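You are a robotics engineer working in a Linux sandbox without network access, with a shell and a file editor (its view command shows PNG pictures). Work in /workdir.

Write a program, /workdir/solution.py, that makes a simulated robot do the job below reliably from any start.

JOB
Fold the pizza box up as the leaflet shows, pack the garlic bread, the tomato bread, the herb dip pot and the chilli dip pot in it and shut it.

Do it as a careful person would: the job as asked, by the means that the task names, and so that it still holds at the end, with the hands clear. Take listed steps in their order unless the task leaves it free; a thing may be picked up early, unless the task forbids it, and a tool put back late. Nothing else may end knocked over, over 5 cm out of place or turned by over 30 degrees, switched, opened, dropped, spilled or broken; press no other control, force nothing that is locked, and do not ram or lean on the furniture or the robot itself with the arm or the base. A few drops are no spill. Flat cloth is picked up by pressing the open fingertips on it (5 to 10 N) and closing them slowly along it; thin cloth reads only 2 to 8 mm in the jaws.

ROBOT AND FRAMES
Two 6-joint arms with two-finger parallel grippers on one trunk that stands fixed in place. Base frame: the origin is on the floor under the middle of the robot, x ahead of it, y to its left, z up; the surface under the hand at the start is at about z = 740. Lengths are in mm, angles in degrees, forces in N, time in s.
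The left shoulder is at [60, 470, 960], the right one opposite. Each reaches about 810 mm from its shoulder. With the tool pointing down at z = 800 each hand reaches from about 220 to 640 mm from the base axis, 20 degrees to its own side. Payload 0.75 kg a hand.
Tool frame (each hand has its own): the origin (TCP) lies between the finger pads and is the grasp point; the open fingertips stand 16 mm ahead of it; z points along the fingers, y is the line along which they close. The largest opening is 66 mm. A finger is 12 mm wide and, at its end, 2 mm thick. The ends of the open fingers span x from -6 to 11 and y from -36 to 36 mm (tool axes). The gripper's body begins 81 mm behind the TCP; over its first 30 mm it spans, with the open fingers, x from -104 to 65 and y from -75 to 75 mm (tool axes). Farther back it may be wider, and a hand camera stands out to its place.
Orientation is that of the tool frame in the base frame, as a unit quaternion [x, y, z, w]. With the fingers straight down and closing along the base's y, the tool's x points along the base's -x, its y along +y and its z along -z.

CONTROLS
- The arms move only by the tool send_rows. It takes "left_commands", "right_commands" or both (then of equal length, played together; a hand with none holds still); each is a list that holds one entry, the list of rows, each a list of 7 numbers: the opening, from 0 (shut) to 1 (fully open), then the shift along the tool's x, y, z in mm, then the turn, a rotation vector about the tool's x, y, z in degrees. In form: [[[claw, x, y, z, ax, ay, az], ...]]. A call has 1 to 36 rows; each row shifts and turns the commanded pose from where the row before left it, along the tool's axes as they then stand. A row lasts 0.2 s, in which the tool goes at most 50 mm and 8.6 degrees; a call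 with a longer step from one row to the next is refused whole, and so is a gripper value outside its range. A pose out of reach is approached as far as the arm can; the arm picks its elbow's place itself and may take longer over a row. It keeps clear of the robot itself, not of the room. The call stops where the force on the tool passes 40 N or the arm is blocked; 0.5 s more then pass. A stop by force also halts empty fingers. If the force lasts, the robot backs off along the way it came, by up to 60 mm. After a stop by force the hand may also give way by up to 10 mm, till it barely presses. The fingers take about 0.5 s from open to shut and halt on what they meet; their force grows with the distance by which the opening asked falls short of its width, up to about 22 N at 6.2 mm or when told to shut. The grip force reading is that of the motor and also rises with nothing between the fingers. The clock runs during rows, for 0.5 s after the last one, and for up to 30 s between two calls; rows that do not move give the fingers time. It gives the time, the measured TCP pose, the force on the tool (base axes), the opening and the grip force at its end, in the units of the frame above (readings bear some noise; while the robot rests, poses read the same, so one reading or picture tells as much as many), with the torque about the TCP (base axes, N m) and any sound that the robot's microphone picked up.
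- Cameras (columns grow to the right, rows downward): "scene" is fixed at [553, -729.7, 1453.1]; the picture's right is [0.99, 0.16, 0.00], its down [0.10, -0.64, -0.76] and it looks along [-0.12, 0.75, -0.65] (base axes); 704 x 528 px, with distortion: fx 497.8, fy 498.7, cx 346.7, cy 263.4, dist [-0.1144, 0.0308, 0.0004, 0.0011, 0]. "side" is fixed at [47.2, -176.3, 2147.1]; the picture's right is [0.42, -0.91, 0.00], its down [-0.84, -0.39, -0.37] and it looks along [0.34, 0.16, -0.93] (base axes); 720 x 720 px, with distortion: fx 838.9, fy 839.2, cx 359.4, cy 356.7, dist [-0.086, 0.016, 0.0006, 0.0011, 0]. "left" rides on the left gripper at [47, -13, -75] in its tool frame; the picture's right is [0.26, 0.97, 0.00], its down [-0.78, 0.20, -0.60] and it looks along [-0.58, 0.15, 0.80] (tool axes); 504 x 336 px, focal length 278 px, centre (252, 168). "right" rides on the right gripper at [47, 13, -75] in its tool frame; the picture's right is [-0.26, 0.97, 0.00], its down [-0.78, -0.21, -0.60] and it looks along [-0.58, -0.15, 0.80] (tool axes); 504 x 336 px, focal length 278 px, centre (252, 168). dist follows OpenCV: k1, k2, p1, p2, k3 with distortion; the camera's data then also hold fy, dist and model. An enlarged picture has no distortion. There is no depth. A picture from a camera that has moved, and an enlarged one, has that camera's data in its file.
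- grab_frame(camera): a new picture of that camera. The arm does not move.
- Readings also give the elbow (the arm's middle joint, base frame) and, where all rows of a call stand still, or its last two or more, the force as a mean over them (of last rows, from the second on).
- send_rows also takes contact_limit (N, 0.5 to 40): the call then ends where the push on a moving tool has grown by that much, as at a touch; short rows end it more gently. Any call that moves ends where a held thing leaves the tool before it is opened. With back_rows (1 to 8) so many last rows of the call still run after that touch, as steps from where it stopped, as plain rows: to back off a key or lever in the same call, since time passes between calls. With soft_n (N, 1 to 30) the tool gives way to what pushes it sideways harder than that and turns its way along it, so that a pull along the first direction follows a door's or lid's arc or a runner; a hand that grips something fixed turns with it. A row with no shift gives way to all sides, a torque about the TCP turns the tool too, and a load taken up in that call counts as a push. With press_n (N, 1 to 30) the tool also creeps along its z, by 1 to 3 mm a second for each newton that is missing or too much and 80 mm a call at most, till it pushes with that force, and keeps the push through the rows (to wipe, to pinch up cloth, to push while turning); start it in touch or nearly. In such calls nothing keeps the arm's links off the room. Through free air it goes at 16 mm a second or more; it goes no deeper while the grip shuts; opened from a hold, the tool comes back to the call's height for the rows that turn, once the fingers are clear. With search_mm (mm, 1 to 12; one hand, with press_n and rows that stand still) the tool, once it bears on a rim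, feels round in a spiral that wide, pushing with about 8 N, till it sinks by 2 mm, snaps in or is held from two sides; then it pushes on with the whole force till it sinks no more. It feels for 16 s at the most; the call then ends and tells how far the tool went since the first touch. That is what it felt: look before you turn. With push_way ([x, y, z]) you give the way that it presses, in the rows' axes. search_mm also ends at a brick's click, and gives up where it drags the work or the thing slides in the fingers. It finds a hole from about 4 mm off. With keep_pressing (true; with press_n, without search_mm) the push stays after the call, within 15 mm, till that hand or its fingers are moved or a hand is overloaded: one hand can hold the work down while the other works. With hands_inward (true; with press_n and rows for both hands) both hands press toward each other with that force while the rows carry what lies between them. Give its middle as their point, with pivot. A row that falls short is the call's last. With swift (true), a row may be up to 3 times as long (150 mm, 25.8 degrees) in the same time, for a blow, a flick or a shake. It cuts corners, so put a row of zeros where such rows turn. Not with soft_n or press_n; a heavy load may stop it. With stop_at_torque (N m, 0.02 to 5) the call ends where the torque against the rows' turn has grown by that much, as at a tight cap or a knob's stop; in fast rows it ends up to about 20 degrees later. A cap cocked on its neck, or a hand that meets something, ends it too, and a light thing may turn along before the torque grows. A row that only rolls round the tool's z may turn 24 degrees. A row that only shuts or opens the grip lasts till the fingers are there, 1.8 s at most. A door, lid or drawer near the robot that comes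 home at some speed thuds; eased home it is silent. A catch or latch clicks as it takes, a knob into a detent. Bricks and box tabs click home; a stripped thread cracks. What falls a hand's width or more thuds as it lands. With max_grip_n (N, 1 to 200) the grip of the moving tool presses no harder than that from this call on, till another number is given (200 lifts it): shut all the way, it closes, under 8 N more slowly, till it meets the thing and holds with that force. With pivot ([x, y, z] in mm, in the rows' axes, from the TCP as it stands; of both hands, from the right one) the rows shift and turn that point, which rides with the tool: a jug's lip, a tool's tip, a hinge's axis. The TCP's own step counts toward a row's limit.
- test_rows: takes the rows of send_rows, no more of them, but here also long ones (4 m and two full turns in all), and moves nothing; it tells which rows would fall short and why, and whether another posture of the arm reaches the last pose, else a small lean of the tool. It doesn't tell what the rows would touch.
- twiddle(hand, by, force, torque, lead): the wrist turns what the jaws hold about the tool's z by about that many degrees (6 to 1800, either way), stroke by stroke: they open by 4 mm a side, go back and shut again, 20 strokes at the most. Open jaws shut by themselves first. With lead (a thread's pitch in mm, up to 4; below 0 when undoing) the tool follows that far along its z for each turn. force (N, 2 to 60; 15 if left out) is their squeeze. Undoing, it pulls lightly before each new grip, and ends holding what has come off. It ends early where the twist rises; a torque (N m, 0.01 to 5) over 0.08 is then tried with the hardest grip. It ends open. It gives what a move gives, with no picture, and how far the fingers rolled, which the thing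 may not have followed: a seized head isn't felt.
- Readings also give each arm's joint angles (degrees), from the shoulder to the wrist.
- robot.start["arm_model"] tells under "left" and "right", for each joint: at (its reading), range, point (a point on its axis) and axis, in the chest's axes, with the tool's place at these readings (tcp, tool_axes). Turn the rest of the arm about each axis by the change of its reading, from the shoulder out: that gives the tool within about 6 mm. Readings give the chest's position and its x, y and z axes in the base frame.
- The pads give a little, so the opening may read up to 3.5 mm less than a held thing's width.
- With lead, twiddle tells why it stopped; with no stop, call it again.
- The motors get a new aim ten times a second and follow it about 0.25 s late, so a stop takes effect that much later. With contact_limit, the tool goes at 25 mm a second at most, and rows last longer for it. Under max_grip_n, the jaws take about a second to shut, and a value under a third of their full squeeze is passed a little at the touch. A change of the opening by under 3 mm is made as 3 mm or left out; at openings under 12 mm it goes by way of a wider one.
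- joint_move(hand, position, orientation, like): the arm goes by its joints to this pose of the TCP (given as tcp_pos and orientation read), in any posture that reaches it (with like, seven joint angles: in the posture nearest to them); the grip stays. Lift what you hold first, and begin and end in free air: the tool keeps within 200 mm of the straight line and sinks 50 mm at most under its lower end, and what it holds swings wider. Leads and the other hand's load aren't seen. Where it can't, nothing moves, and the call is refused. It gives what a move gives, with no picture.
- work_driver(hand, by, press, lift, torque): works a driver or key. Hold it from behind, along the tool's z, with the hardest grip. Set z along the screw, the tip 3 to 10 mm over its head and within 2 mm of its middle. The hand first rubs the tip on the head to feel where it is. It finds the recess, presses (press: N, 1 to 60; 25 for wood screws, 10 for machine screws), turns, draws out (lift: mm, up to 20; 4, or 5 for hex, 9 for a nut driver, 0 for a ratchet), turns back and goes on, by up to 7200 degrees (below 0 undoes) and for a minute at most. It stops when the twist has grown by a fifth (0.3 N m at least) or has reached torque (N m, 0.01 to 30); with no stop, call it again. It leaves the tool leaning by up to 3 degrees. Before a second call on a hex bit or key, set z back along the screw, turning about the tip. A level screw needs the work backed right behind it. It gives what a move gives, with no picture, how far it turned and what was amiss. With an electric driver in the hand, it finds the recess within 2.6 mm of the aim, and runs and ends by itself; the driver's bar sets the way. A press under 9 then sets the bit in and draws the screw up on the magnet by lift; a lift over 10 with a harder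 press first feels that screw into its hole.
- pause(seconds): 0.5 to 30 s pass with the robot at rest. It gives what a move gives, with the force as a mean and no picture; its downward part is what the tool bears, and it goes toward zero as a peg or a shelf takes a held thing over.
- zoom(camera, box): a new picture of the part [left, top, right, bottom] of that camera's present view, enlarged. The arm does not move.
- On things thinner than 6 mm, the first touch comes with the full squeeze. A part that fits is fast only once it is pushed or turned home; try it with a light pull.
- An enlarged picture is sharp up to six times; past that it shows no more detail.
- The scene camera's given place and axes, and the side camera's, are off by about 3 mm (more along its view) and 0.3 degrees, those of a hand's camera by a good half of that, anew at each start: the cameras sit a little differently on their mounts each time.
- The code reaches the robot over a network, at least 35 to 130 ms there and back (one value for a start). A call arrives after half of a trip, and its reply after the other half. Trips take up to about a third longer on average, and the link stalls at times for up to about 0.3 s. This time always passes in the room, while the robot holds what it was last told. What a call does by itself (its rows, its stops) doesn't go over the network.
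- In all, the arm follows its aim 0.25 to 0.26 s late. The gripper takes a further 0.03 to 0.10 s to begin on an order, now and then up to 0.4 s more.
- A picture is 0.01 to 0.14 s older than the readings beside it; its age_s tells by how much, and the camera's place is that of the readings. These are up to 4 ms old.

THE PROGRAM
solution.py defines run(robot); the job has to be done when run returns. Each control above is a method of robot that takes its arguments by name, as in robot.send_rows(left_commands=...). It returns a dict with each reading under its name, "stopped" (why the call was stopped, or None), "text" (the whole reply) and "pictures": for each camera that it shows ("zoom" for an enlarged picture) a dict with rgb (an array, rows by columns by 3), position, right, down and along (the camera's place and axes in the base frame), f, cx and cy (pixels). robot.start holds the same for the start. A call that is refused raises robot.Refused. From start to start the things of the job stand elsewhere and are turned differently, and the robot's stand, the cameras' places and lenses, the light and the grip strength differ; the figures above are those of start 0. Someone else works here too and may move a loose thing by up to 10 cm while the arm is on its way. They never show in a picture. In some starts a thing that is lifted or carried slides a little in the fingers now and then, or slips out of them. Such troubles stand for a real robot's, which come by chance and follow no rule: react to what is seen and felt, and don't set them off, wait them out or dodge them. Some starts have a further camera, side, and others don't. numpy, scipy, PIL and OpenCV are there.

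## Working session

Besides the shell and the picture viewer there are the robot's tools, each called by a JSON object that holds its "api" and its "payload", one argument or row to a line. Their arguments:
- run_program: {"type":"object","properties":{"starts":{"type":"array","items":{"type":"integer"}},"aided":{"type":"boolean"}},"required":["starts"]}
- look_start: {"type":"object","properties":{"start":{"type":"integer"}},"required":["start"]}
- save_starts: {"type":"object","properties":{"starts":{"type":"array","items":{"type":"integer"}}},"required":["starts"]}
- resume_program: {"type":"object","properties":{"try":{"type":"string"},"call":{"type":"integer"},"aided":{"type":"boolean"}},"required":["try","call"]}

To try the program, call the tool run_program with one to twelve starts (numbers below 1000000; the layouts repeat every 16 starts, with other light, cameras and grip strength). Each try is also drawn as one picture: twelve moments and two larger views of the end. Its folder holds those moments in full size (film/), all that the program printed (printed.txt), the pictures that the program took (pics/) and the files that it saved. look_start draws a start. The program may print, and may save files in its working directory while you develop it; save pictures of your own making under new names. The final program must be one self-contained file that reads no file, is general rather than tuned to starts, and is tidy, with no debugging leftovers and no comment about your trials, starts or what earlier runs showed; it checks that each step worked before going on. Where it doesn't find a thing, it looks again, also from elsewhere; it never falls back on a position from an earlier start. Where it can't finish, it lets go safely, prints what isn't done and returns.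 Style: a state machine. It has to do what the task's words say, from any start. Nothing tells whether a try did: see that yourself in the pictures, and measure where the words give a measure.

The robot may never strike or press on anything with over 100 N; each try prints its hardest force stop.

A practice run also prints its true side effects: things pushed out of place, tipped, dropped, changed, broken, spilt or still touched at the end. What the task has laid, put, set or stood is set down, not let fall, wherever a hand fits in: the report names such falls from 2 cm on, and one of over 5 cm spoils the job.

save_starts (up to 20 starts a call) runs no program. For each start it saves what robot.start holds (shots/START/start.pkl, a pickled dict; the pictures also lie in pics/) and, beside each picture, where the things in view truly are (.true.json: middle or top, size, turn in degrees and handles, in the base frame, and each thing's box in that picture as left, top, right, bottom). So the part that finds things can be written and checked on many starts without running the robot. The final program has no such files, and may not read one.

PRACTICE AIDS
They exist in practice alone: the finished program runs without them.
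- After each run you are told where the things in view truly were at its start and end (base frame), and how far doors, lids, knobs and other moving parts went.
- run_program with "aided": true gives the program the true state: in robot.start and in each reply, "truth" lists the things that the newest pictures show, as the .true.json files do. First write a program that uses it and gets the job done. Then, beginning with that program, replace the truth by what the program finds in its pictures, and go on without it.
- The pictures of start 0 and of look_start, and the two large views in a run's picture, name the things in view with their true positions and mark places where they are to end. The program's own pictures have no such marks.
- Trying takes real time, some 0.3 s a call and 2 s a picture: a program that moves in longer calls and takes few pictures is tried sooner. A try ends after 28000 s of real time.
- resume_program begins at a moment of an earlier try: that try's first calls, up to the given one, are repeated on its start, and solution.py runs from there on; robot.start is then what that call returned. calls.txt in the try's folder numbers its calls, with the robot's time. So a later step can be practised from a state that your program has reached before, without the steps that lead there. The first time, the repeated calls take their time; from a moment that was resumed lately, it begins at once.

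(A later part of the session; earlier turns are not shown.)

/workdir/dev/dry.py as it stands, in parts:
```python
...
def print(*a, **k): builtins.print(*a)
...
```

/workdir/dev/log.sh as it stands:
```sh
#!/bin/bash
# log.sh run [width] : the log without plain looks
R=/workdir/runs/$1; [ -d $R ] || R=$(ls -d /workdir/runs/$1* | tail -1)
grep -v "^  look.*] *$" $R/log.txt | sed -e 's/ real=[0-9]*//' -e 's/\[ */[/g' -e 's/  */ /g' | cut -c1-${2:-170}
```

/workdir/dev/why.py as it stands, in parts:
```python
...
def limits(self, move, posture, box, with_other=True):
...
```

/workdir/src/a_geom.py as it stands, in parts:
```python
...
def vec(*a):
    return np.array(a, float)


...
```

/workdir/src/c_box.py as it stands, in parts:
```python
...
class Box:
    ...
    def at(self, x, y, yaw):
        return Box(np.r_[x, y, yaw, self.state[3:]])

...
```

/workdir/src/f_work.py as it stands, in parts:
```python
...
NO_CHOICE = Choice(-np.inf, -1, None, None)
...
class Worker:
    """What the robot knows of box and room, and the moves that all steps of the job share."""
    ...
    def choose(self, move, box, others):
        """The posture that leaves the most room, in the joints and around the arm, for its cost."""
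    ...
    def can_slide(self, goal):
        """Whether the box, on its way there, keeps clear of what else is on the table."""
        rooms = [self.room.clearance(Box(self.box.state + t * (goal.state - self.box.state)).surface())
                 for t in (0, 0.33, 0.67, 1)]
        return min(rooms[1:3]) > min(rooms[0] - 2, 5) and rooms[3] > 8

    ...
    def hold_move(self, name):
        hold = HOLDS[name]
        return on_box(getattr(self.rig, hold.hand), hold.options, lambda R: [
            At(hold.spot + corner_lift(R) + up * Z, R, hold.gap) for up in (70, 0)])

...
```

```bash
cd /workdir && echo "### 7"; dev/log.sh 102_start7 170 | awk '/^== fold_ears/{f=1} f' | grep -v "^ w \|miss" | head -120 | cut -c1-150
```

```text
### 7
== fold_ears @201 t=440
 look 215 l 0.98/191 [386.4 131. -0.8] err [-1.6 -3. 0.2] nW 83/82 nFE 93/90
== fold_ears @215 t=481
 look 225 l 0.99/199 [386.3 131.5 -0.8] err [-1.7 -2.5 0.2] fW 79 fFE 88/90
== fold_ears @225 t=510
 look 238 l 0.98/167 [386. 131.3 -0.7] err [-2. -2.7 0.3] nW 81/79 nBE 92
== fold_ears @238 t=541
 posture left 5 14
 look 253 l 0.98/158 [386.1 131.3 -0.8] err [-1.9 -2.7 0.2] fW 71 fBE 88
== fold_ears @253 t=582
== raise_walls @253 t=582
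 look 268 l 0.98/195 [389.7 129. -1.2] err [-1.3 -3. 0.8] nW 90/89
== raise_walls @268 t=618
 look 281 l 0.98/196 [385.7 130.4 -1.1] err [-1.3 -2.6 -0.1] fW 87
== raise_walls @281 t=646
== raise_front @281 t=646
 look 295 l 0.98/200 [387.3 116. -1.2] err [-1.7 -1. -0.2] WT 6/14 IW 14/1
== raise_front @295 t=673
 look 300 l 1.00/46 [388.3 115.9 -1. ] err [0.3 -1.1 -0. ] WT 6/14 IW 13/1
 pinch the inner wall 1.8
 look 311 l 0.73/117 [385.8 114.1 -0.8] err [-1.2 -2.9 0.2] FW 51 WT 0/18 IW 15/5
== raise_front @311 t=712
== lock_front @311 t=712
 look 313 l 0.15/4 [386.1 114. -1. ] err [-0.9 -3. 0. ] WT 0/18 IW 15/5
While locking the inner wall: the box does not look as expected
 at look < hover < prepare < roll_front < lock_front
 snap 315 trouble [387. 117. -1.] tip 0 fW 86 FW 51 WT 18 IW 5 BW 0
 look 329 * 0.92/673 [385.6 114.8 -1.1] err [-1.4 -2.2 -0.1] WT 3/17 IW 18/5
== lock_front @329 t=747
 look 333 l 0.62/25 [385. 115.7 -0.8] err [-2. -1.3 0.2] WT 3/17 IW 17/5
337 rolled [387. 117. -1.] nW 90 fW 90 nFE 90 fFE 90 nBE 91 fBE 87 FW 89 WT 98 IW 58 | p[-3.6 90.4 14.8] d[-3.6 5.3 -4.6] w32.4 F[-3. 1. 6.]
340 squeezed [387. 117. -2.] nW 90 fW 89 nFE 90 fFE 90 nBE 91 fBE 87 FW 90 WT 72 IW 108 | p[-2.8 95. 18. ] d[-2.8 1.5 -1. ] w8.1 F[-7. 6. 6.]
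 posture right 3 0
351 pressed [390. 114. -2.] nW 90 fW 89 nFE 90 fFE 90 nBE 91 fBE 87 FW 90 WT 74 IW 107 | p[-80.6 99.8 52.5] d[-0.6 -2.2 -5.5] w0.0 F[1. 4. 29.]
 >> 352 heard: click, click
353 dragged [390. 114. -2.] nW 90 fW 89 nFE 90 fFE 90 nBE 91 fBE 87 FW 90 WT 84 IW 96 | p[0. 92.4 16.7] d[0. -1.1 4.7] w8.4 F[-3. 2. 33.]
355 opened [390. 114. -2.] nW 90 fW 89 nFE 90 fFE 90 nBE 91 fBE 87 FW 90 WT 86 IW 94 | p[-80.7 99.3 51.6] d[-0.7 -2.7 -6.4] w0.0 F[-0. 2. 29.]
 look 360 l 0.74/133 [388. 111.3 -1.5] err [-2. -2.7 0.5] FW 87/89 WT 90/86 IW 99/94
== lock_front @360 t=807
== raise_lid @367 t=831
 look 384 r 0.97/224 [390.4 112.5 -1.7] err [0.4 -2.5 0.3] flap 34
== raise_lid @384 t=867
 pinch the flap 1.8
 snap 394 lid up [388. 112. -2.] tip 0 fW 90 FW 89 WT 94 IW 85 BW 85 lid 4 flap -24
 pinch the flap 2.4
 look 403 r 0.99/211 [388.4 111.5 -1.2] err [1.4 -1.5 -0.2] tip 1/1 flap 31/29
== fold_wings @403 t=906
slide [388.4 111.5 -1.2] to [420. 125. 0.]
 look 407 l 1.00/52 [384.8 110.5 -1.4] err [-3.2 -2.5 -0.4] BW 15 lid -3
 pinch the front wall 8.4
 posture right 10 0
 look 418 r 1.00/83 [425.8 123.9 -0.7] err [1.8 -2.1 -0.7] tip 1/2
 look 430 r 0.99/218 [424.3 123.8 -0.2] err [0.3 -2.2 -0.2] fWg 26/25
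== fold_wings @430 t=960
 posture right 11 0
 look 441 r 0.98/213 [424. 124.2 -0.2] err [0. -1.8 -0.2] fWg 61/60
== fold_wings @441 t=985
 look 451 r 0.98/227 [424.1 124.5 -0.2] err [0.1 -1.5 -0.2] fWg 104/103
== fold_wings @451 t=1016
 look 469 r 0.95/220 [422.8 124.7 0.5] err [0.8 -1.3 0.5] nWg 9/10
== fold_wings @469 t=1051
 look 485 r 0.98/224 [421. 125.9 1.6] err [-0. -1.1 -0.4] nWg 33/34
== fold_wings @485 t=1085
 look 495 r 0.97/226 [421.1 125.9 1.6] err [0.1 -1.1 -0.4] nWg 62/60
== fold_wings @495 t=1109
 look 505 r 0.97/249 [420.9 126. 1.6] err [0.9 -1. -0.4] nWg 105/101
== fold_wings @505 t=1140
 look 519 r 0.98/268 [420.9 126.5 1.5] err [-0.1 -0.5 0.5] flap 79/74
== fold_wings @519 t=1173
== lift_lid_off @519 t=1173
 look 523 r 0.97/299 [420.4 126.7 1.5] err [-0.6 -0.3 0.5] BW 5/2 lid -4/-1
While lifting the lid off the table: there is no place for the box that suits the next move
 at arrange < prepare < prop_lid < lift_lid_off
 snap 525 trouble [421. 127. 1.] tip 0 BW 2 lid -1 fWg 103 flap 74
== lift_lid_off @535 t=1205
While lifting the lid off the table: there is no place for the box that suits the next move
 at arrange < prepare < prop_lid < lift_lid_off
 snap 539 trouble [421. 127. 1.] tip 0 BW 2 lid -1 fWg 103 flap 74
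== lift_lid_off @549 t=1232
While lifting the lid off the table: there is no place for the box that suits the next move
 at arrange < prepare < prop_lid < lift_lid_off
 snap 553 trouble [421. 127. 1.] tip 0 BW 2 lid -1 fWg 103 flap 74
== lift_lid_off @563 t=1259
While lifting the lid off the table: there is no place for the box that suits the next move
 at arrange < prepare < prop_lid < lift_lid_off
 snap 567 trouble [421. 127. 1.] tip 0 BW 2 lid -1 fWg 103 flap 74
HALT
```

```bash
cd /workdir && cat >> dev/why.py <<'E'
_arr = Worker.arrange
def arrange(self, moves, inset, hold=None):
    try: _arr(self, moves, inset, hold)
    except NoRoom:
        print('NOROOM edge', self.room.edge, 'inset', inset, hold)
        for x in max(self.room.edge + inset + 4, 375) + vec(0, 45):
            for y in (65, 110, 155, 200, 245):
                box = self.box.at(x, y, 0); s = f'{x} {y} slide {self.can_slide(box)}'
                for m in ([self.hold_move(hold)] if hold else []) + list(moves):
                    c = self.choose(m, box, None)
                    s += ' | ' + ('ok ' + limits(self, m, c.posture, box) if c is not NO_CHOICE else 'NO ' + '; '.join(limits(self, m, p, box) for _, p in m.options[:2]))
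                print(s)
        raise
Worker.arrange = arrange
E
cat dev/why2.py; EXTRA=/workdir/dev/why.py python3 dev/dry.py 102_start7 535 2>&1 | head -20;  ls runs/102_start13/state*
```

```text
exec(open('/workdir/dev/why.py').read())
_rel = Worker.release
def release(self):
    was = self.holding; _rel(self)
    if was == 'lid': self.unsure['back wall'] = (2, 12)
Worker.release = release
resume 102_start7 535
== lift_lid_off @535 t=0 cpu=0 [419.3 125.9   1.6]
NOROOM edge 215.0 inset 95 floor from the front
375.0 65 slide False | ok  | ok high 5 elbow 11
375.0 110 slide True | ok  | NO unreachable; unreachable
375.0 155 slide True | ok  | NO unreachable; unreachable
375.0 200 slide True | ok  | NO unreachable; unreachable
375.0 245 slide True | ok  | NO unreachable; unreachable
420.0 65 slide True | ok  | NO unreachable; unreachable
420.0 110 slide True | ok  | NO unreachable; unreachable
420.0 155 slide True | ok  | NO unreachable; unreachable
420.0 200 slide True | ok  | NO unreachable; unreachable
420.0 245 slide True | ok  | NO unreachable; unreachable
While lifting the lid off the table: there is no place for the box that suits the next move
   at arrange < arrange < prepare < prop_lid < lift_lid_off
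HALT
runs/102_start13/state_118.pkl
runs/102_start13/state_134.pkl
runs/102_start13/state_149.pkl
runs/102_start13/state_161.pkl
runs/102_start13/state_174.pkl
runs/102_start13/state_209.pkl
runs/102_start13/state_224.pkl
runs/102_start13/state_237.pkl
runs/102_start13/state_250.pkl
runs/102_start13/state_264.pkl
runs/102_start13/state_275.pkl
runs/102_start13/state_285.pkl
runs/102_start13/state_300.pkl
runs/102_start13/state_313.pkl
runs/102_start13/state_324.pkl
runs/102_start13/state_348.pkl
runs/102_start13/state_364.pkl
runs/102_start13/state_379.pkl
runs/102_start13/state_408.pkl
runs/102_start13/state_424.pkl
runs/102_start13/state_444.pkl
runs/102_start13/state_463.pkl
runs/102_start13/state_483.pkl
runs/102_start13/state_498.pkl
runs/102_start13/state_517.pkl
runs/102_start13/state_541.pkl
runs/102_start13/state_551.pkl
runs/102_start13/state_569.pkl
runs/102_start13/state_591.pkl
runs/102_start13/state_60.pkl
runs/102_start13/state_604.pkl
runs/102_start13/state_614.pkl
runs/102_start13/state_626.pkl
runs/102_start13/state_642.pkl
runs/102_start13/state_656.pkl
runs/102_start13/state_670.pkl
runs/102_start13/state_86.pkl
```

```bash
cd /workdir && grep -A3 "propping" runs/*/log.txt | grep -v "^--" | sed -e 's/\[ */[/g' -e 's/  */ /g' | cut -c6-170 | head -40; grep -A2 "^== lift_lid_off" runs/*/log.txt | grep look | sed -e 's/\[ */[/g' -e 's/  */ /g' | cut -c6-170 | head -30
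```

```text
089_start0/log.txt: snap 585 propping [368. 99. 3.] tip 2 fW 89 FW 90 IW 96 BW 74 lid -6 flap 96
089_start0/log.txt- snap 589 lowered [368. 101. 3.] tip 0 fW 89 FW 90 IW 96 BW 28 lid 9 flap 95
089_start0/log.txt- look 592 r 0.90/203 [369.2 103.9 2.8] err [1.2 2.9 -0.2] BW 21/23 lid 1 nWg 39 fWg 103 flap 98/95
089_start0/log.txt-== fold_wings @592 t=1301 real=216
090_start0/log.txt: snap 585 propping [368. 54. 3.] tip 2 fW 89 FW 90 IW 97 BW 73 lid -2 flap 103
090_start0/log.txt- snap 589 lowered [367. 55. 2.] tip 0 fW 89 FW 90 IW 97 BW 26 lid 12 flap 103
090_start0/log.txt-== lift_lid_off @590 t=1296 real=36
090_start0/log.txt- look 594 r 0.95/265 [367.1 58. 2.2] err [0.1 2. 0.2] BW 21/22 lid 3/2 flap 99/103
091_start0/log.txt: snap 637 propping [366. 56. 2.] tip 1 fW 89 FW 90 IW 98 BW 71 lid -1 flap 97
091_start0/log.txt- snap 641 lowered [366. 57. 2.] tip 0 fW 89 FW 90 IW 98 BW 24 lid 14 flap 97
091_start0/log.txt-== lift_lid_off @642 t=1403 real=90
091_start0/log.txt- look 646 r 0.94/238 [366. 59.8 1.5] err [1. 2.8 -0.5] BW 18/20 lid 6/4 flap 87/97
092_start0/log.txt: snap 555 propping [370. 55. 1.] tip 2 fW 89 FW 90 IW 96 BW 71 lid -2 flap 77
092_start0/log.txt- snap 559 lowered [370. 55. 1.] tip 0 fW 89 FW 90 IW 96 BW 24 lid 12 flap 77
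092_start0/log.txt-== lift_lid_off @560 t=1234 real=169
092_start0/log.txt- look 564 r 0.97/278 [369.7 58.3 1.3] err [-0.3 3.3 0.3] BW 19/20 lid 3/3 flap 81/77
093_start0/log.txt: snap 552 propping [370. 54. 2.] tip 2 fW 89 FW 90 IW 96 BW 71 lid -2 flap 72
093_start0/log.txt- snap 556 lowered [370. 55. 2.] tip 0 fW 89 FW 90 IW 96 BW 24 lid 14 flap 72
093_start0/log.txt-== lift_lid_off @557 t=1238 real=203
093_start0/log.txt- look 561 r 0.96/266 [370.2 56.8 1.5] err [0.2 1.8 -0.5] BW 19/20 lid 4/3 flap 75/72
094_start0/log.txt: snap 574 propping [367. 57. 2.] tip 2 fW 89 FW 90 IW 97 BW 72 lid -2 flap 73
094_start0/log.txt- snap 578 lowered [367. 57. 2.] tip 0 fW 89 FW 90 IW 97 BW 27 lid 11 flap 73
094_start0/log.txt-== lift_lid_off @579 t=1271 real=213
094_start0/log.txt- look 583 r 0.96/269 [367.4 58.9 1.9] err [0.4 1.9 -0.1] BW 19/20 lid 4/2 flap 74/73
095_start1/log.txt: snap 701 propping [374. 56. 2.] tip 2 fW 89 FW 89 IW 92 BW 76 lid -6 flap 74
095_start1/log.txt- snap 705 lowered [374. 57. 2.] tip 0 fW 89 FW 89 IW 92 BW 29 lid 9 flap 74
095_start1/log.txt-== lift_lid_off @706 t=1563 real=998
095_start1/log.txt- look 710 r 0.98/282 [368.4 59.8 1.8] err [-5.6 2.8 -0.2] BW 21/22 lid 0/-1 flap 73/74
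095_start6/log.txt: snap 561 propping [408. 42. 1.] tip 1 fW 89 FW 89 IW 94 BW 74 lid -6 flap 74
095_start6/log.txt- snap 565 lowered [408. 42. 1.] tip 0 fW 89 FW 89 IW 94 BW 27 lid 11 flap 74
095_start6/log.txt-== lift_lid_off @566 t=1288 real=788
095_start6/log.txt- look 570 r 0.94/262 [416.3 46.2 1.3] err [8.3 4.2 0.3] BW 18/20 lid 1/-1 flap 76/74
102_start12/log.txt: snap 551 propping [396. 52. 2.] tip 2 fW 89 FW 89 IW 92 BW 74 lid -6 flap 74
102_start12/log.txt- snap 555 lowered [396. 53. 2.] tip 0 fW 89 FW 89 IW 92 BW 28 lid 8 flap 74
102_start12/log.txt-== lift_lid_off @556 t=1228 real=771
102_start12/log.txt- look 560 r 0.88/219 [388.9 48.6 2. ] err [-7.1 -4.4 -0. ] BW 19/21 lid 1/-1 flap 73/74
090_start0/log.txt- look 565 r 0.93/336 [420.3 155.6 1.1] err [1.3 1.6 0.1] BW 2/0 lid -0/1
090_start0/log.txt- look 594 r 0.95/265 [367.1 58. 2.2] err [0.1 2. 0.2] BW 21/22 lid 3/2 flap 99/103
091_start0/log.txt- look 646 r 0.94/238 [366. 59.8 1.5] err [1. 2.8 -0.5] BW 18/20 lid 6/4 flap 87/97
092_start0/log.txt- look 564 r 0.97/278 [369.7 58.3 1.3] err [-0.3 3.3 0.3] BW 19/20 lid 3/3 flap 81/77
093_start0/log.txt- look 532 r 0.94/337 [418.4 157.2 1.4] err [1.4 2.2 0.4] BW 3/1 lid -1/1
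093_start0/log.txt- look 561 r 0.96/266 [370.2 56.8 1.5] err [0.2 1.8 -0.5] BW 19/20 lid 4/3 flap 75/72
094_start0/log.txt- look 554 r 0.94/335 [415.1 158.4 2.6] err [2.1 1.4 -0.4] FW 84/89 BW 2/0 lid -1/1
094_start0/log.txt- look 583 r 0.96/269 [367.4 58.9 1.9] err [0.4 1.9 -0.1] BW 19/20 lid 4/2 flap 74/73
095_start1/log.txt- look 681 r 0.97/323 [409.6 112.1 1.1] err [-5.4 2.1 0.1] BW 1/0 lid -2/-0 flap 81/74
095_start1/log.txt- look 710 r 0.98/282 [368.4 59.8 1.8] err [-5.6 2.8 -0.2] BW 21/22 lid 0/-1 flap 73/74
095_start6/log.txt- look 541 r 0.97/330 [434.6 105.5 -4.7] err [8.6 1.5 0.3] BW 6/2 lid -5/-0
095_start6/log.txt- look 570 r 0.94/262 [416.3 46.2 1.3] err [8.3 4.2 0.3] BW 18/20 lid 1/-1 flap 76/74
102_start12/log.txt- look 531 r 0.95/277 [392.1 81.6 1.7] err [-6.9 -6.4 0.7] BW 2/0 lid -2/0 flap 80/74
102_start12/log.txt- look 560 r 0.88/219 [388.9 48.6 2. ] err [-7.1 -4.4 -0. ] BW 19/21 lid 1/-1 flap 73/74
102_start13/log.txt- look 630 r 0.82/288 [416. 167.9 0.8] err [-1. -4.1 -0.2] FW 80/89 BW 2/0 lid -2/0 flap 80/74
102_start13/log.txt- look 644 r 0.80/287 [416. 167.9 0.8] err [-1. -4.1 -0.2] 
102_start13/log.txt- look 658 r 0.85/278 [416.2 167.5 0.8] err [-0.8 -4.5 -0.2] 
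102_start13/log.txt- look 672 r 0.81/282 [416. 167.3 0.8] err [-1. -4.7 -0.2] 
102_start7/log.txt- look 523 r 0.97/299 [420.4 126.7 1.5] err [-0.6 -0.3 0.5] BW 5/2 lid -4/-1
102_start7/log.txt- look 537 r 0.97/303 [420.4 126.7 1.5] err [-0.6 -0.3 0.5] 
102_start7/log.txt- look 551 r 0.96/330 [420.5 126.8 1.5] err [-0.5 -0.2 0.5] 
102_start7/log.txt- look 565 r 0.96/302 [420.6 127.1 1.6] err [-0.4 0.1 0.6] 
```

```bash
cd /workdir && wc -l src/*.py && cat build.sh && cat src/g_fold.py
```

```text
   163 src/a_geom.py
    99 src/b_cam.py
   300 src/c_box.py
   151 src/d_room.py
   276 src/e_arm.py
   337 src/f_work.py
   416 src/g_fold.py
   356 src/m_job.py
  2098 total
#!/bin/bash
# build.sh dev "DEV.update(...)" : dev build;  build.sh : final build
cd /workdir
if [ -n "$1" ]; then (cat src/*.py dev/dev.py; echo "$2") > solution.py; else cat src/*.py | grep -v 'DEBUG' > solution.py; fi
python3 -m py_compile solution.py
# ------------------------------------------------------------------- folding

# Where on its crease each panel is worked, and how far it reaches from there.
CREASES = {"near wall": (vec(-91.5, 30, 1.5), 48), "far wall": (vec(91.5, 30, 1.5), 48),
           "near wing": (vec(-87.2, -282, 1.5), 39.8), "far wing": (vec(87.2, -282, 1.5), 39.8),
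           "inner wall": (vec(0, 151.3, 1.5), 47.4), "flap": (vec(0, -327.5, 1.5), 38.3)}
# The least angle for each. The wings have to clear the side walls, while the flap has to stay springy.
LID_EDGES = {"far wing": 89, "near wing": 89, "flap": 62}


def heading(angle, out=Y):
    """The way along a panel that has risen from `out` by an angle, and the way out of its outer face."""
    return out * cos(angle) + Z * sin(angle), out * sin(angle) - Z * cos(angle)


def on_inner_wall(wall, slope, r, off):
    """A point r along the inner wall and `off` outside it, given the slopes of front wall and inner wall."""
    along, outside = heading(slope)
    return vec(0, 96.3, 1.5) + 47.7 * heading(wall)[0] + 7 * heading((wall + slope) / 2)[0] + r * along + off * outside


def on_lid(wall, lid, s, off=0):
    """A point s along the lid and `off` outside it, given the angles of back wall and lid."""
    along, outside = heading(wall + lid, -Y)
    return vec(0, -96.5, 1.5) + 48 * heading(wall, -Y)[0] + s * along + off * outside


class Folder(Worker):
    """The ways of folding card."""

    def pry(self, arm, name, hold=None):
        """Lifts a flat panel a little: one finger presses behind its crease, the other levers its edge up."""
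        (crease, length), out = CREASES[name], PANELS[name][1]

        def lever(R, roll, width):
            T = turn(cross(out, Z), roll)
            return At(crease + (length - 61.5) * out + 1.5 * Z + corner_lift(R) + T @ out * width / 2, T @ R)

        def way(R):
            over = lever(R, -2.6, OPEN)
            return [over, lever(R, 22, 58), lever(R, 44, 40), over._replace(p=over.p + 60 * Z, gap=OPEN)]

        R = self.prepare(on_box(arm, across(out), way), hold)
        start = lever(R, -4, OPEN)
        self.go(arm, At(start.p + 7 * Z, start.R))
        arm.settle()
        self.unsure[name] = (20, 10)
        with suppress(Stopped):
            self.go(arm, At(start.p + 1.5 * Z, step=4), At(push=-21 * Z))
            for roll in np.arange(-3.4, 0.5, 0.6):
                if arm.read("wrist_torque") @ self.box.B @ cross(out, Z) < -0.3:
                    break
                self.go(arm, lever(R, roll, OPEN))
            self.go(arm, At(push=-21 * Z - 4.5 * out))
            arm.grip(0, max_grip_n=17)
            DEBUG_W(arm)
            behind, rolls = np.clip(arm.width() - length, 0, 26), np.linspace(3.5, 44.5, 8)
            widths = [behind * cos(roll) + math.sqrt(length**2 - (behind * sin(roll))**2) for roll in rolls]
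            arm.gap = min(widths[-1] - 3, widths[0] - 8)
            self.go(arm, *(lever(R, roll, width)._replace(push=-21 * Z - 4.5 * out * (roll < 20))
                           for roll, width in zip(rolls, widths)), At(push=-14 * Z, rows=5))
            DEBUG_W(arm)
        DEBUG_W(arm, True)
        p, rolled = arm.aimed()
        arm.move(At(gap=min(arm.width() + 7, OPEN), push=-4 * Z, rows=4), At(push=NO_PUSH), At(p - 12 * rolled[:, 2], rows=3),
                 *self.box.place(way(R)[-1:]), max_grip_n=200)

    def bend(self, arm, name, past, seconds, rest, hold=None, deepest=26):
        """Pinches a raised panel, stands it up and rolls it `past` the upright for some seconds."""
        (crease, length), out = CREASES[name], PANELS[name][1]

        def pinched(R, angle, roll=0):
            along, outside = heading(angle, out)
            depth = min(deepest, length * sin(max(self.box[name], 14)) - 4.5)
            width = (depth * cos(angle) + CARD) / sin(angle)
            T = turn(cross(out, Z), roll)
            p = length * along + 1.5 * outside - out * width / 2 - depth * Z
            return At(crease + T @ p, T @ R, min(width + 22, OPEN))

        def way(R):
            return [pinched(R, max(self.box[name], 14))] + [pinched(R, 90, roll) for roll in (0, past / 2, past)]

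        R = self.prepare(on_box(arm, across(out), way), hold)
        self.go(arm, way(R)[0])
        arm.settle(1.5)
        self.unsure[name] = (rest, 14)
        arm.grip(0, max_grip_n=200)
        rising = [pinched(R, angle) for angle in np.linspace(max(self.box[name], 14), 90, 8)[1:]]
        rolling = [pinched(R, 90, roll) for roll in np.linspace(0, past, 2 + past // 7)]
        self.go(arm, *(s._replace(gap=0, push=-3 * Z) for s in rising + rolling))
        DEBUG_W(arm, True)
        if seconds:
            self.rig.wait(seconds)
        self.go(arm, *(s._replace(gap=0) for s in rolling[-2::-1]))
        arm.leave(40)

    def press_over(self, arm, name, end, hold):
        """Presses a panel that stands about half way over on to its parent, so that it rests a little past upright."""
        (crease, length), out = CREASES[name], PANELS[name][1]

        def pressing(R, angle, share=1.0):
            along, outside = heading(angle, out)
            return At(crease + (length - 9) * along + 2.5 * outside - 25.5 * out, R, 50, -share * max(angle - 80, 0) * 0.16 * outside)

        def behind(R):
            edge = length * cos(min(self.box[name], 80)) + 8
            return At(crease + (edge - 25.5) * out + max((length - 7) * sin(self.box[name]) - 7, 8) * Z, R, 50)

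        R = self.prepare(on_box(arm, across(out), lambda R: [behind(R), pressing(R, 90), pressing(R, end)]), hold)
        self.unsure[name] = (0.66 * end - 10, 12)
        self.go(arm, behind(R))
        self.go(arm, *(pressing(R, angle) for angle in np.linspace(80, end, 10)), step=6)
        DEBUG_MISS(self, arm)
        self.rig.wait(8)
        self.go(arm, *(pressing(R, angle, 0.5) for angle in np.linspace(end, 70, 8)[1:]))
        arm.leave()

    def ear_move(self, arm, name):
        """Pinching an ear from above and turning the hand about its crease."""
        out, ahead = SIDES[name.split()[0]] * X, PANELS[name][1]

        def turned(posture, angle, gap=None):
            flip, lean, tilt = posture
            T = turn(cross(out, ahead), angle)
            R = turn(Y, -tilt) @ turn(X, lean) @ T @ axes(flip * ahead)
            slack, inward = 6 + 30 * abs(R[2, 1]), T @ -out
            p = (91.5 + 28.5 * cos(self.box[PANELS[name][0]])) * out + 93.2 * ahead + 30 * Z + 44 * T @ ahead + inward * (slack - 3) / 4 + 16 * R[:, 2]
            return At(p, R, gap or slack, inward * angle / 100)

        options = [(0.6 * abs(lean) + tilt, (flip, lean * -arm.side, tilt))
                   for flip in (1, -1) for lean in (0, 8, 16, 24, 30, -10) for tilt in (0, 8)]
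        return on_box(arm, options, lambda posture: [turned(posture, min(self.box[name], 0), 30)] + [
            turned(posture, angle) for angle in (30, 60, 90, 120, 152)]), turned

    def turn_ear(self, arm, name, hold):
        move, turned = self.ear_move(arm, name)
        posture = self.prepare(move, hold, inset=72)
        start, wall = min(self.box[name], 90), PANELS[name][0]
        self.go(arm, turned(posture, start, 30)._replace(push=NO_PUSH))
        arm.settle(1.5)
        self.unsure.update({name: (88, 20), wall: (self.box[wall] - 3, 6)})
        self.go(arm, turned(posture, start)._replace(rows=2), *(turned(posture, a) for a in np.linspace(start, 152, 16)[1:]))
        self.rig.wait(7)
        with suppress(Stopped):
            self.go(arm, *(turned(posture, angle) for angle in np.linspace(152, 90, 5)[1:]))
        arm.leave(24)

    def lift_front(self):
        """Gets a finger under the inner wall's edge, pinches it and draws the front wall up by it."""
        arm = self.left

        def scooping(R, wall, slope, beyond, tilt=25, gap=OPEN):
            edge = on_inner_wall(wall, slope, 47.7, 1.5)
            tip = vec(0, edge[1] + beyond, max(edge[2] - 15, 1)) + corner_lift(R)
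            return At(tip - heading(-tilt)[0] * gap / 2, turn(X, -tilt) @ R, gap)

        def pinched(R, wall, slope, width):
            return At(on_inner_wall(wall, slope, 47.7, 1.5) - Y * width / 2 - 14 * Z, R, 0)

        def way(R):
            wall = self.box["front wall"]
            slope = min(wall + self.box["wall top"] + self.box["inner wall"], 90)
            return [scooping(R, wall, slope, 8), scooping(R, wall, slope, -9),
                    scooping(R, max(wall + 4, 12), max(slope + 4, 32), -7, 15, 50)] + [
                pinched(R, *stage) for stage in ((20, 45, 14), (45, 70, 6), (70, 90, 3), (88, 105, 3)) if stage[0] > wall + 4]

        R = self.prepare(on_box(arm, across(Y), way), "floor from behind", 90, self.locking_moves())
        first, *rest = way(R)
        self.go(arm, At(first.p + 5 * Z))
        arm.settle(1.5)
        self.unsure.update({"front wall": (10, 15), "wall top": (9, 3), "inner wall": (10, 8)})
        self.go(arm, first._replace(push=-3 * Z, rows=3), rest[0], rest[1]._replace(push=NO_PUSH), *rest[2:], step=5, max_grip_n=200)
        self.pinch(arm, "the inner wall")
        self.unsure.update({"front wall": (50, 15), "inner wall": (15, 8)})
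        self.rig.wait(5)
        self.go(arm, pinched(R, 65, 80, 3), step=8)
        arm.leave(OPEN, 40)

    def locking_moves(self):
        """The left hand squeezing the double wall, and the right one lying across its top,
        with its camera on one side of the near wall or the other."""
        def lying(posture):
            u, spin, lean = posture
            R, top = turn(Z, spin) @ axes(Y, -lean * Y), vec(u, 102, 58)
            return [At(top + vec(0, -100, 62), R, 0), At(top + 14 * Z, R, 0), At(top, R, 0, -28 * Z)]

        return [on_box(self.left, [(0, axes(X)), (5, axes(-X))], lambda R: [At(vec(0, 150, 90), R), At(vec(0, 90, 16), R)]),
                on_box(self.right, [(abs(lean - 72) / 2, (u, spin, lean)) for lean in (72, 67, 76)
                                    for u, spin in ((-50, 0), (-80, -13))], lying, TOUCHING)]

    def roll_front(self):
        """Rolls the inner wall over the ears into the box and leaves the double wall squeezed."""
        arm, (squeezing, lying) = self.left, self.locking_moves()

        def pushing(R, wall, slope, gap=None, force=0, tilt=15, clear=0):
            if slope <= 105:
                tip = on_inner_wall(wall, slope, 47.7, 1.5) + vec(0, 9 + clear, -12)
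            else:
                slack = 4 * max(sin(slope), 0) + 3 * np.clip((230 - slope) / 40, 0, 1)
                tip = on_inner_wall(wall, slope, 38, 2.5) + (slack + clear) * Y
            gap = gap or min(OPEN, (101 - tip[1]) / cos(tilt))
            return At(tip + heading(-tilt)[0] * gap / 2, turn(X, -tilt) @ R, gap, -force * heading(slope)[1])

        def way(R):
            wall = self.box["front wall"]
            slope = min(wall + self.box["wall top"] + self.box["inner wall"], 180)
            stages = [(65, 85, 50, 1), (75, 105, 50, 1), (84, 120, 60, 2), (87, 135, 66, 2), (88, 150, 66, 2),
                      (88, 165, 66, 3), (88, 180, 66, 4), (88, 195, 56, 4), (88, 210, None, 5), (88, 225, None, 5, 8),
                      (89, 240, None, 5, 0)]
            return [pushing(R, wall, slope, 50 if slope < 105 else OPEN, clear=clear) for clear in (10, 0)] + [
                pushing(R, *stage) for stage in stages if stage[1] > slope + 3]

        R = self.prepare(on_box(arm, squeezing.options, way, TOUCHING), "floor from behind", 90, [lying], 50)
        self.unsure.update({"front wall": (65, 25), "wall top": (55, 20), "inner wall": (65, 30)})
        self.go(arm, way(R)[0])
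        self.go(arm, *way(R)[1:], step=6)
        DEBUG_TELL(self, "rolled", arm)
        self.squeeze_front(R)

    def squeeze_front(self, R):
        """Squeezes the double wall. The hand rolls meanwhile, which lifts the tabs over the floor to their slots."""
        arm = self.left

        def squeezing(tilt, width, rows=4):
            return At(vec(0, 98, 49) + turn(X, tilt) @ vec(0, -width / 2, -30), turn(X, tilt) @ R, 0, 3 * Y, rows=rows)

        for _ in range(3):
            gap = arm.width() + 12
            tip = vec(0, ((arm.pose()[0] - self.box.origin) @ self.box.V) - arm.width() / 2 + 2, 16)
            self.go(arm, At(tip + heading(14)[0] * gap / 2, turn(X, 14) @ R, gap, 4 * Y, rows=4))
            self.go(arm, squeezing(14, 26, 5), At(rows=2), squeezing(9, 19), squeezing(4, 14), squeezing(0, 11),
                    squeezing(-5, 9), At(rows=2), squeezing(0, 9)._replace(push=NO_PUSH), At(rows=2))
            DEBUG_TELL(self, "squeezed", arm)
            if 4 < arm.width() < 11:
                return
        raise Trouble("the inner wall has not gone in")

    def press_tabs_home(self):
        """The right hand presses on the double wall's top while the left one drags the inner wall down."""
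        left, right, lying = self.left, self.right, self.locking_moves()[1]
        clicks, gripped = self.rig.clicks, left.aimed()[0]
        self.release()
        far, near, down = lying.way(self.posture_for(lying), self.box)
        right.move(At(right.aimed()[0] - 80 * self.box.V + 30 * Z))
        self.swing(right, far)
        for ahead in (0, 5, -3):
            right.move(At(near.p + ahead * self.box.V))
            right.settle()
            right.move(At(down.p + ahead * self.box.V, step=3), At(push=-16 * Z, rows=4))
            for force in (24, 29):
                if right.read("contact_force")[2] < 28:
                    right.move(At(push=-force * Z, rows=3), At(rows=2))
            DEBUG_TELL(self, 'pressed', right)
            left.move(At(gripped - 7 * Z, push=-23 * Z, rows=5), At(rows=2))
            DEBUG_TELL(self, 'dragged', left)
            left.move(At(push=NO_PUSH), At(gripped, gap=14, rows=3), At(rows=2))
            DEBUG_TELL(self, 'opened', right)
            if self.rig.clicks == clicks:
                left.grip(0, 3)
            right.move(At(push=NO_PUSH), At(near.p))
            if self.rig.clicks > clicks:
                break
        right.move(far)
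        left.leave(50)
        if self.rig.clicks > clicks:
            self.unsure.update({"front wall": (88, 4), "wall top": (82, 4), "inner wall": (98, 6)})

    def press_down(self, spot, out, gap, force, seconds, inset=80):
        """Presses on a place of the box with the tips of the left hand."""
        arm = self.left
        R = self.prepare(on_box(arm, across(out, (0, 8, 16)), lambda R: [At(spot + corner_lift(R), R, gap)]), inset=inset)
        self.go(arm, At(spot + corner_lift(R) + 12 * Z), At(spot + corner_lift(R), step=4), At(push=-force * Z, rows=3))
        DEBUG_MISS(self, arm)
        self.rig.wait(seconds)
        arm.leave()

    def lift_lid(self):
        """Takes the flap, draws back wall and lid upright, and lays them back for the work on wings and flap."""
        arm = self.right

        def holding(R, wall, lid, pull=0):
            return At(on_lid(wall, lid, 183) + 28 * heading(60, -Y)[0], turn(X, 30) @ R, 0, pull * heading(wall + lid, -Y)[0])

        def way(R):
            edge = on_lid(0, 0, 183) + 38.3 * heading(max(self.box["flap"], 16), -Y)[0]
            return [At(edge + vec(0, 7, -8), turn(X, 20) @ R, 28)] + [
                holding(R, *stage) for stage in ((0, 0), (20, 3, 2), (40, 5, 5), (62, 8, 9), (82, 10, 12))]

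        R = self.prepare(on_box(arm, across(Y, (0, 8, 16)), way, TOUCHING), "floor from the front")
        stations = way(R)
        self.go(arm, stations[0])
        arm.settle(1.5)
        self.unsure.update({"flap": (20, 15)})
        arm.grip(0, max_grip_n=200)
        self.go(arm, stations[1], step=6)
        self.pinch(arm, "the flap")
        self.unsure.update({"back wall": (20, 20), "lid": (0, 10)})
        self.go(arm, *stations[2:], step=12)
        DEBUG_SNAP(self, "lid up")
        self.pinch(arm, "the flap")
        self.go(arm, *(holding(R, *stage) for stage in ((62, 8, 4), (40, 5, 3), (20, 3, 3), (0, 0, 3))), step=12)
        arm.move(At(push=-5 * Z))
        self.unsure = {"flap": (25, 15)}
        self.hold("lid")
        arm.leave(30)

    def prop_lid(self):
        """Lifts the lid by its near wing, so that it stays far enough off the table for a hand to get under it."""
        arm = self.right

        def holding(R, wall, lid, pull=0):
            return At(on_lid(wall, lid, 105, -20) - 83 * X, turn(X, 18 - 0.68 * (wall + lid)) @ turn(Y, 8) @ R, 0,
                      pull * heading(wall + lid, -Y)[0])

        def way(R):
            wall = self.box["back wall"]
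            return [holding(R, wall, self.box["lid"])._replace(gap=30)] + [
                holding(R, *stage) for stage in ((22, 3, 3), (42, 5, 7), (66, 6, 10)) if stage[0] > wall]

        R = self.prepare(on_box(arm, across(X, (0,)), way, TOUCHING), "floor from the front")
        self.go(arm, way(R)[0])
        self.pinch(arm, "the wing")
        self.unsure.update({"back wall": (20, 12), "lid": (0, 6), "flap": (self.box["flap"] - 3, 5)})
        self.go(arm, *way(R)[1:], step=10)
        DEBUG_SNAP(self, "propping")
        self.rig.wait(8)
        self.go(arm, holding(R, 48, 4, 3), holding(R, 32, 1), step=10)
        DEBUG_SNAP(self, "lowered")
        arm.leave(30)

    def closing_moves(self):
        """The right hand pushing the lid up and over from below, and the left one keeping the box in place."""
        def pushing(wall, lid, s, lean, gap, force=0):
            return At(on_lid(wall, lid, s, 2.5) - heading(lean)[0] * gap / 2, turn(X, lean) @ axes(X), gap, force * Y)

        def under(_):
            wall = min(self.box["back wall"] + self.box["lid"], 40)
            stages = [(18, 1, 165, 64, 0), (28, 4, 165, 68, 0), (45, 10, 150, 70, 0), (58, 15, 115, 72, 20),
                      (68, 17, 80, 72, 50, 1), (78, 18, 60, 72, 66, 3), (90, 18, 57, 72, 66, 5)]
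            first = pushing(max(wall - 5, 4), 0, 168, np.interp(wall, [9, 18], [50, 66]), 0)
            return [At(first.p + vec(0, -50, 60), turn(X, 50) @ axes(X), 0), At(first.p + vec(0, -38, 3), first.R, 0),
                    first] + [pushing(*stage) for stage in stages if stage[0] > wall]

        def over(_):
            return [pushing(*stage) for stage in ((90, 38, 54, 62, 66, 6), (90, 55, 52, 50, 66, 6), (90, 66, 54, 42, 66, 3))]

        def stopping(R):
            return [At(vec(0, 93, 27), R, 28)] + [
                At(vec(0, 98.5, z) + heading(180 - lean)[0] * gap / 2, turn(X, -lean) @ R, gap, -force * Y)
                for lean, gap, z, force in ((0, 26, 32, 3), (20, 40, 34, 5), (40, 50, 36, 5), (60, 40, 36, 5), (60, 28, 36, 5))]

        return (on_box(self.left, across(Y, (0,)), stopping, TOUCHING),
                on_box(self.right, [(0, None)], under, TOUCHING), on_box(self.right, [(0, None)], over, TOUCHING))

    def bring_lid_over(self):
        """Pushes the back wall up and the lid over till its wings have entered the box."""
        left, right, (stopping, under, over) = self.left, self.right, self.closing_moves()
        R = self.prepare(stopping, inset=100, also=(under, over))
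        pinching, *stop = stopping.way(R, self.box)
        left.move(pinching)
        self.pinch(left, "the front wall", 5)
        left.move(At(push=-6 * Z))
        high, low, *rising = under.way(None, self.box)
        self.swing(right, high, 130)
        right.move(low)
        self.unsure.update({"back wall": (50, 25), "lid": (20, 20)})
        right.move(*rising, step=8)
        DEBUG_SNAP(self, "wall up")
        left.move(stop[0]._replace(rows=4), *stop[1:])
        for station in over.way(None, self.box):
            self.rig.play({right: right.line([station], 8), left: left.line([At(push=-station.push)])})
        away = At(stop[-1].p + 36 * self.box.V + 10 * Z, push=NO_PUSH)
        self.rig.play({right: right.line([At(push=NO_PUSH)]), left: left.line([away])})
        DEBUG_SNAP(self, "ajar")
        self.box = self.box.folded({"back wall": 89, "lid": 62})
        self.unsure.update({"back wall": (89, 3), "lid": (62, 10)})

    def tucking_move(self):
        """One finger on the lid takes it down while the other tucks the flap in behind the front wall."""
        def forked(R, slope, s, lean, gap, back=0, down=0):
            tip = on_lid(89, 91 - slope, s, 2)
            return At(tip + heading(-lean)[0] * gap / 2, turn(X, -lean) @ R, gap, -back * Y - down * Z)

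        def way(R):
            slope = max(180 - self.box["back wall"] - self.box["lid"], 15)
            s = np.interp(self.box["flap"], [35, 70], [174, 159])
            return [forked(R, *stage) for stage in (
                (slope + 4, s, 20, 60), ((slope + 15) / 2, s, 20, 58), (15, s, 20, 56), (15, 153, 27, 46, 1),
                (14, 147, 34, 36, 2), (8, 146, 38, 34, 2, 1), (7, 149, 12, 44, 0, 1), (6, 149, 8, OPEN, 0, 2),
                (0, 149, 8, OPEN, 0, 5))]

        return on_box(self.left, across(Y, (0, 8)), way, TOUCHING)

    def back_up_lid(self):
        """Puts the right hand behind a lid that stands ajar, so that the box cannot slide away."""
        behind = self.closing_moves()[2].way(None, self.box)[-1]._replace(push=NO_PUSH)
        self.swing(self.right, behind._replace(p=behind.p + self.box.B @ vec(0, -50, 40)))
        self.unsure.update({"back wall": (88, 4), "lid": (max(self.box["lid"], 60), 10)})
        self.right.move(behind, step=8)

    def press_lid_shut(self):
        """Shuts the lid. The flap springs against the inner wall and holds it down."""
        arm, move = self.left, self.tucking_move()
        posture = self.hover(move, 40)
        if self.box["back wall"] + self.box["lid"] < 138:
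            self.unsure.update({"back wall": (60, 25), "lid": (35, 20), "near wing": (90, 12), "far wing": (90, 12)})
            raise Trouble("the wings have not entered the box")
        stations = move.way(posture, self.box)
        self.unsure.update({"back wall": (87, 4), "lid": (90, 15), "flap": (85, 15)})
        arm.move(*(station._replace(rows=5) for station in stations[:6]), step=5)
        DEBUG_TELL(self, "tuck", arm, (0, 60, 60), 110)
        arm.move(*(station._replace(rows=4) for station in stations[6:]), At(push=-7 * Z, rows=3), step=5)
        self.rig.wait(8)
        self.right.move(At(self.right.aimed()[0] + self.box.B @ vec(0, -40, 40), push=NO_PUSH))
        arm.move(At(push=NO_PUSH, rows=3), At(arm.aimed()[0] + 120 * Z), step=8)
        DEBUG_SNAP(self, "let go")
```

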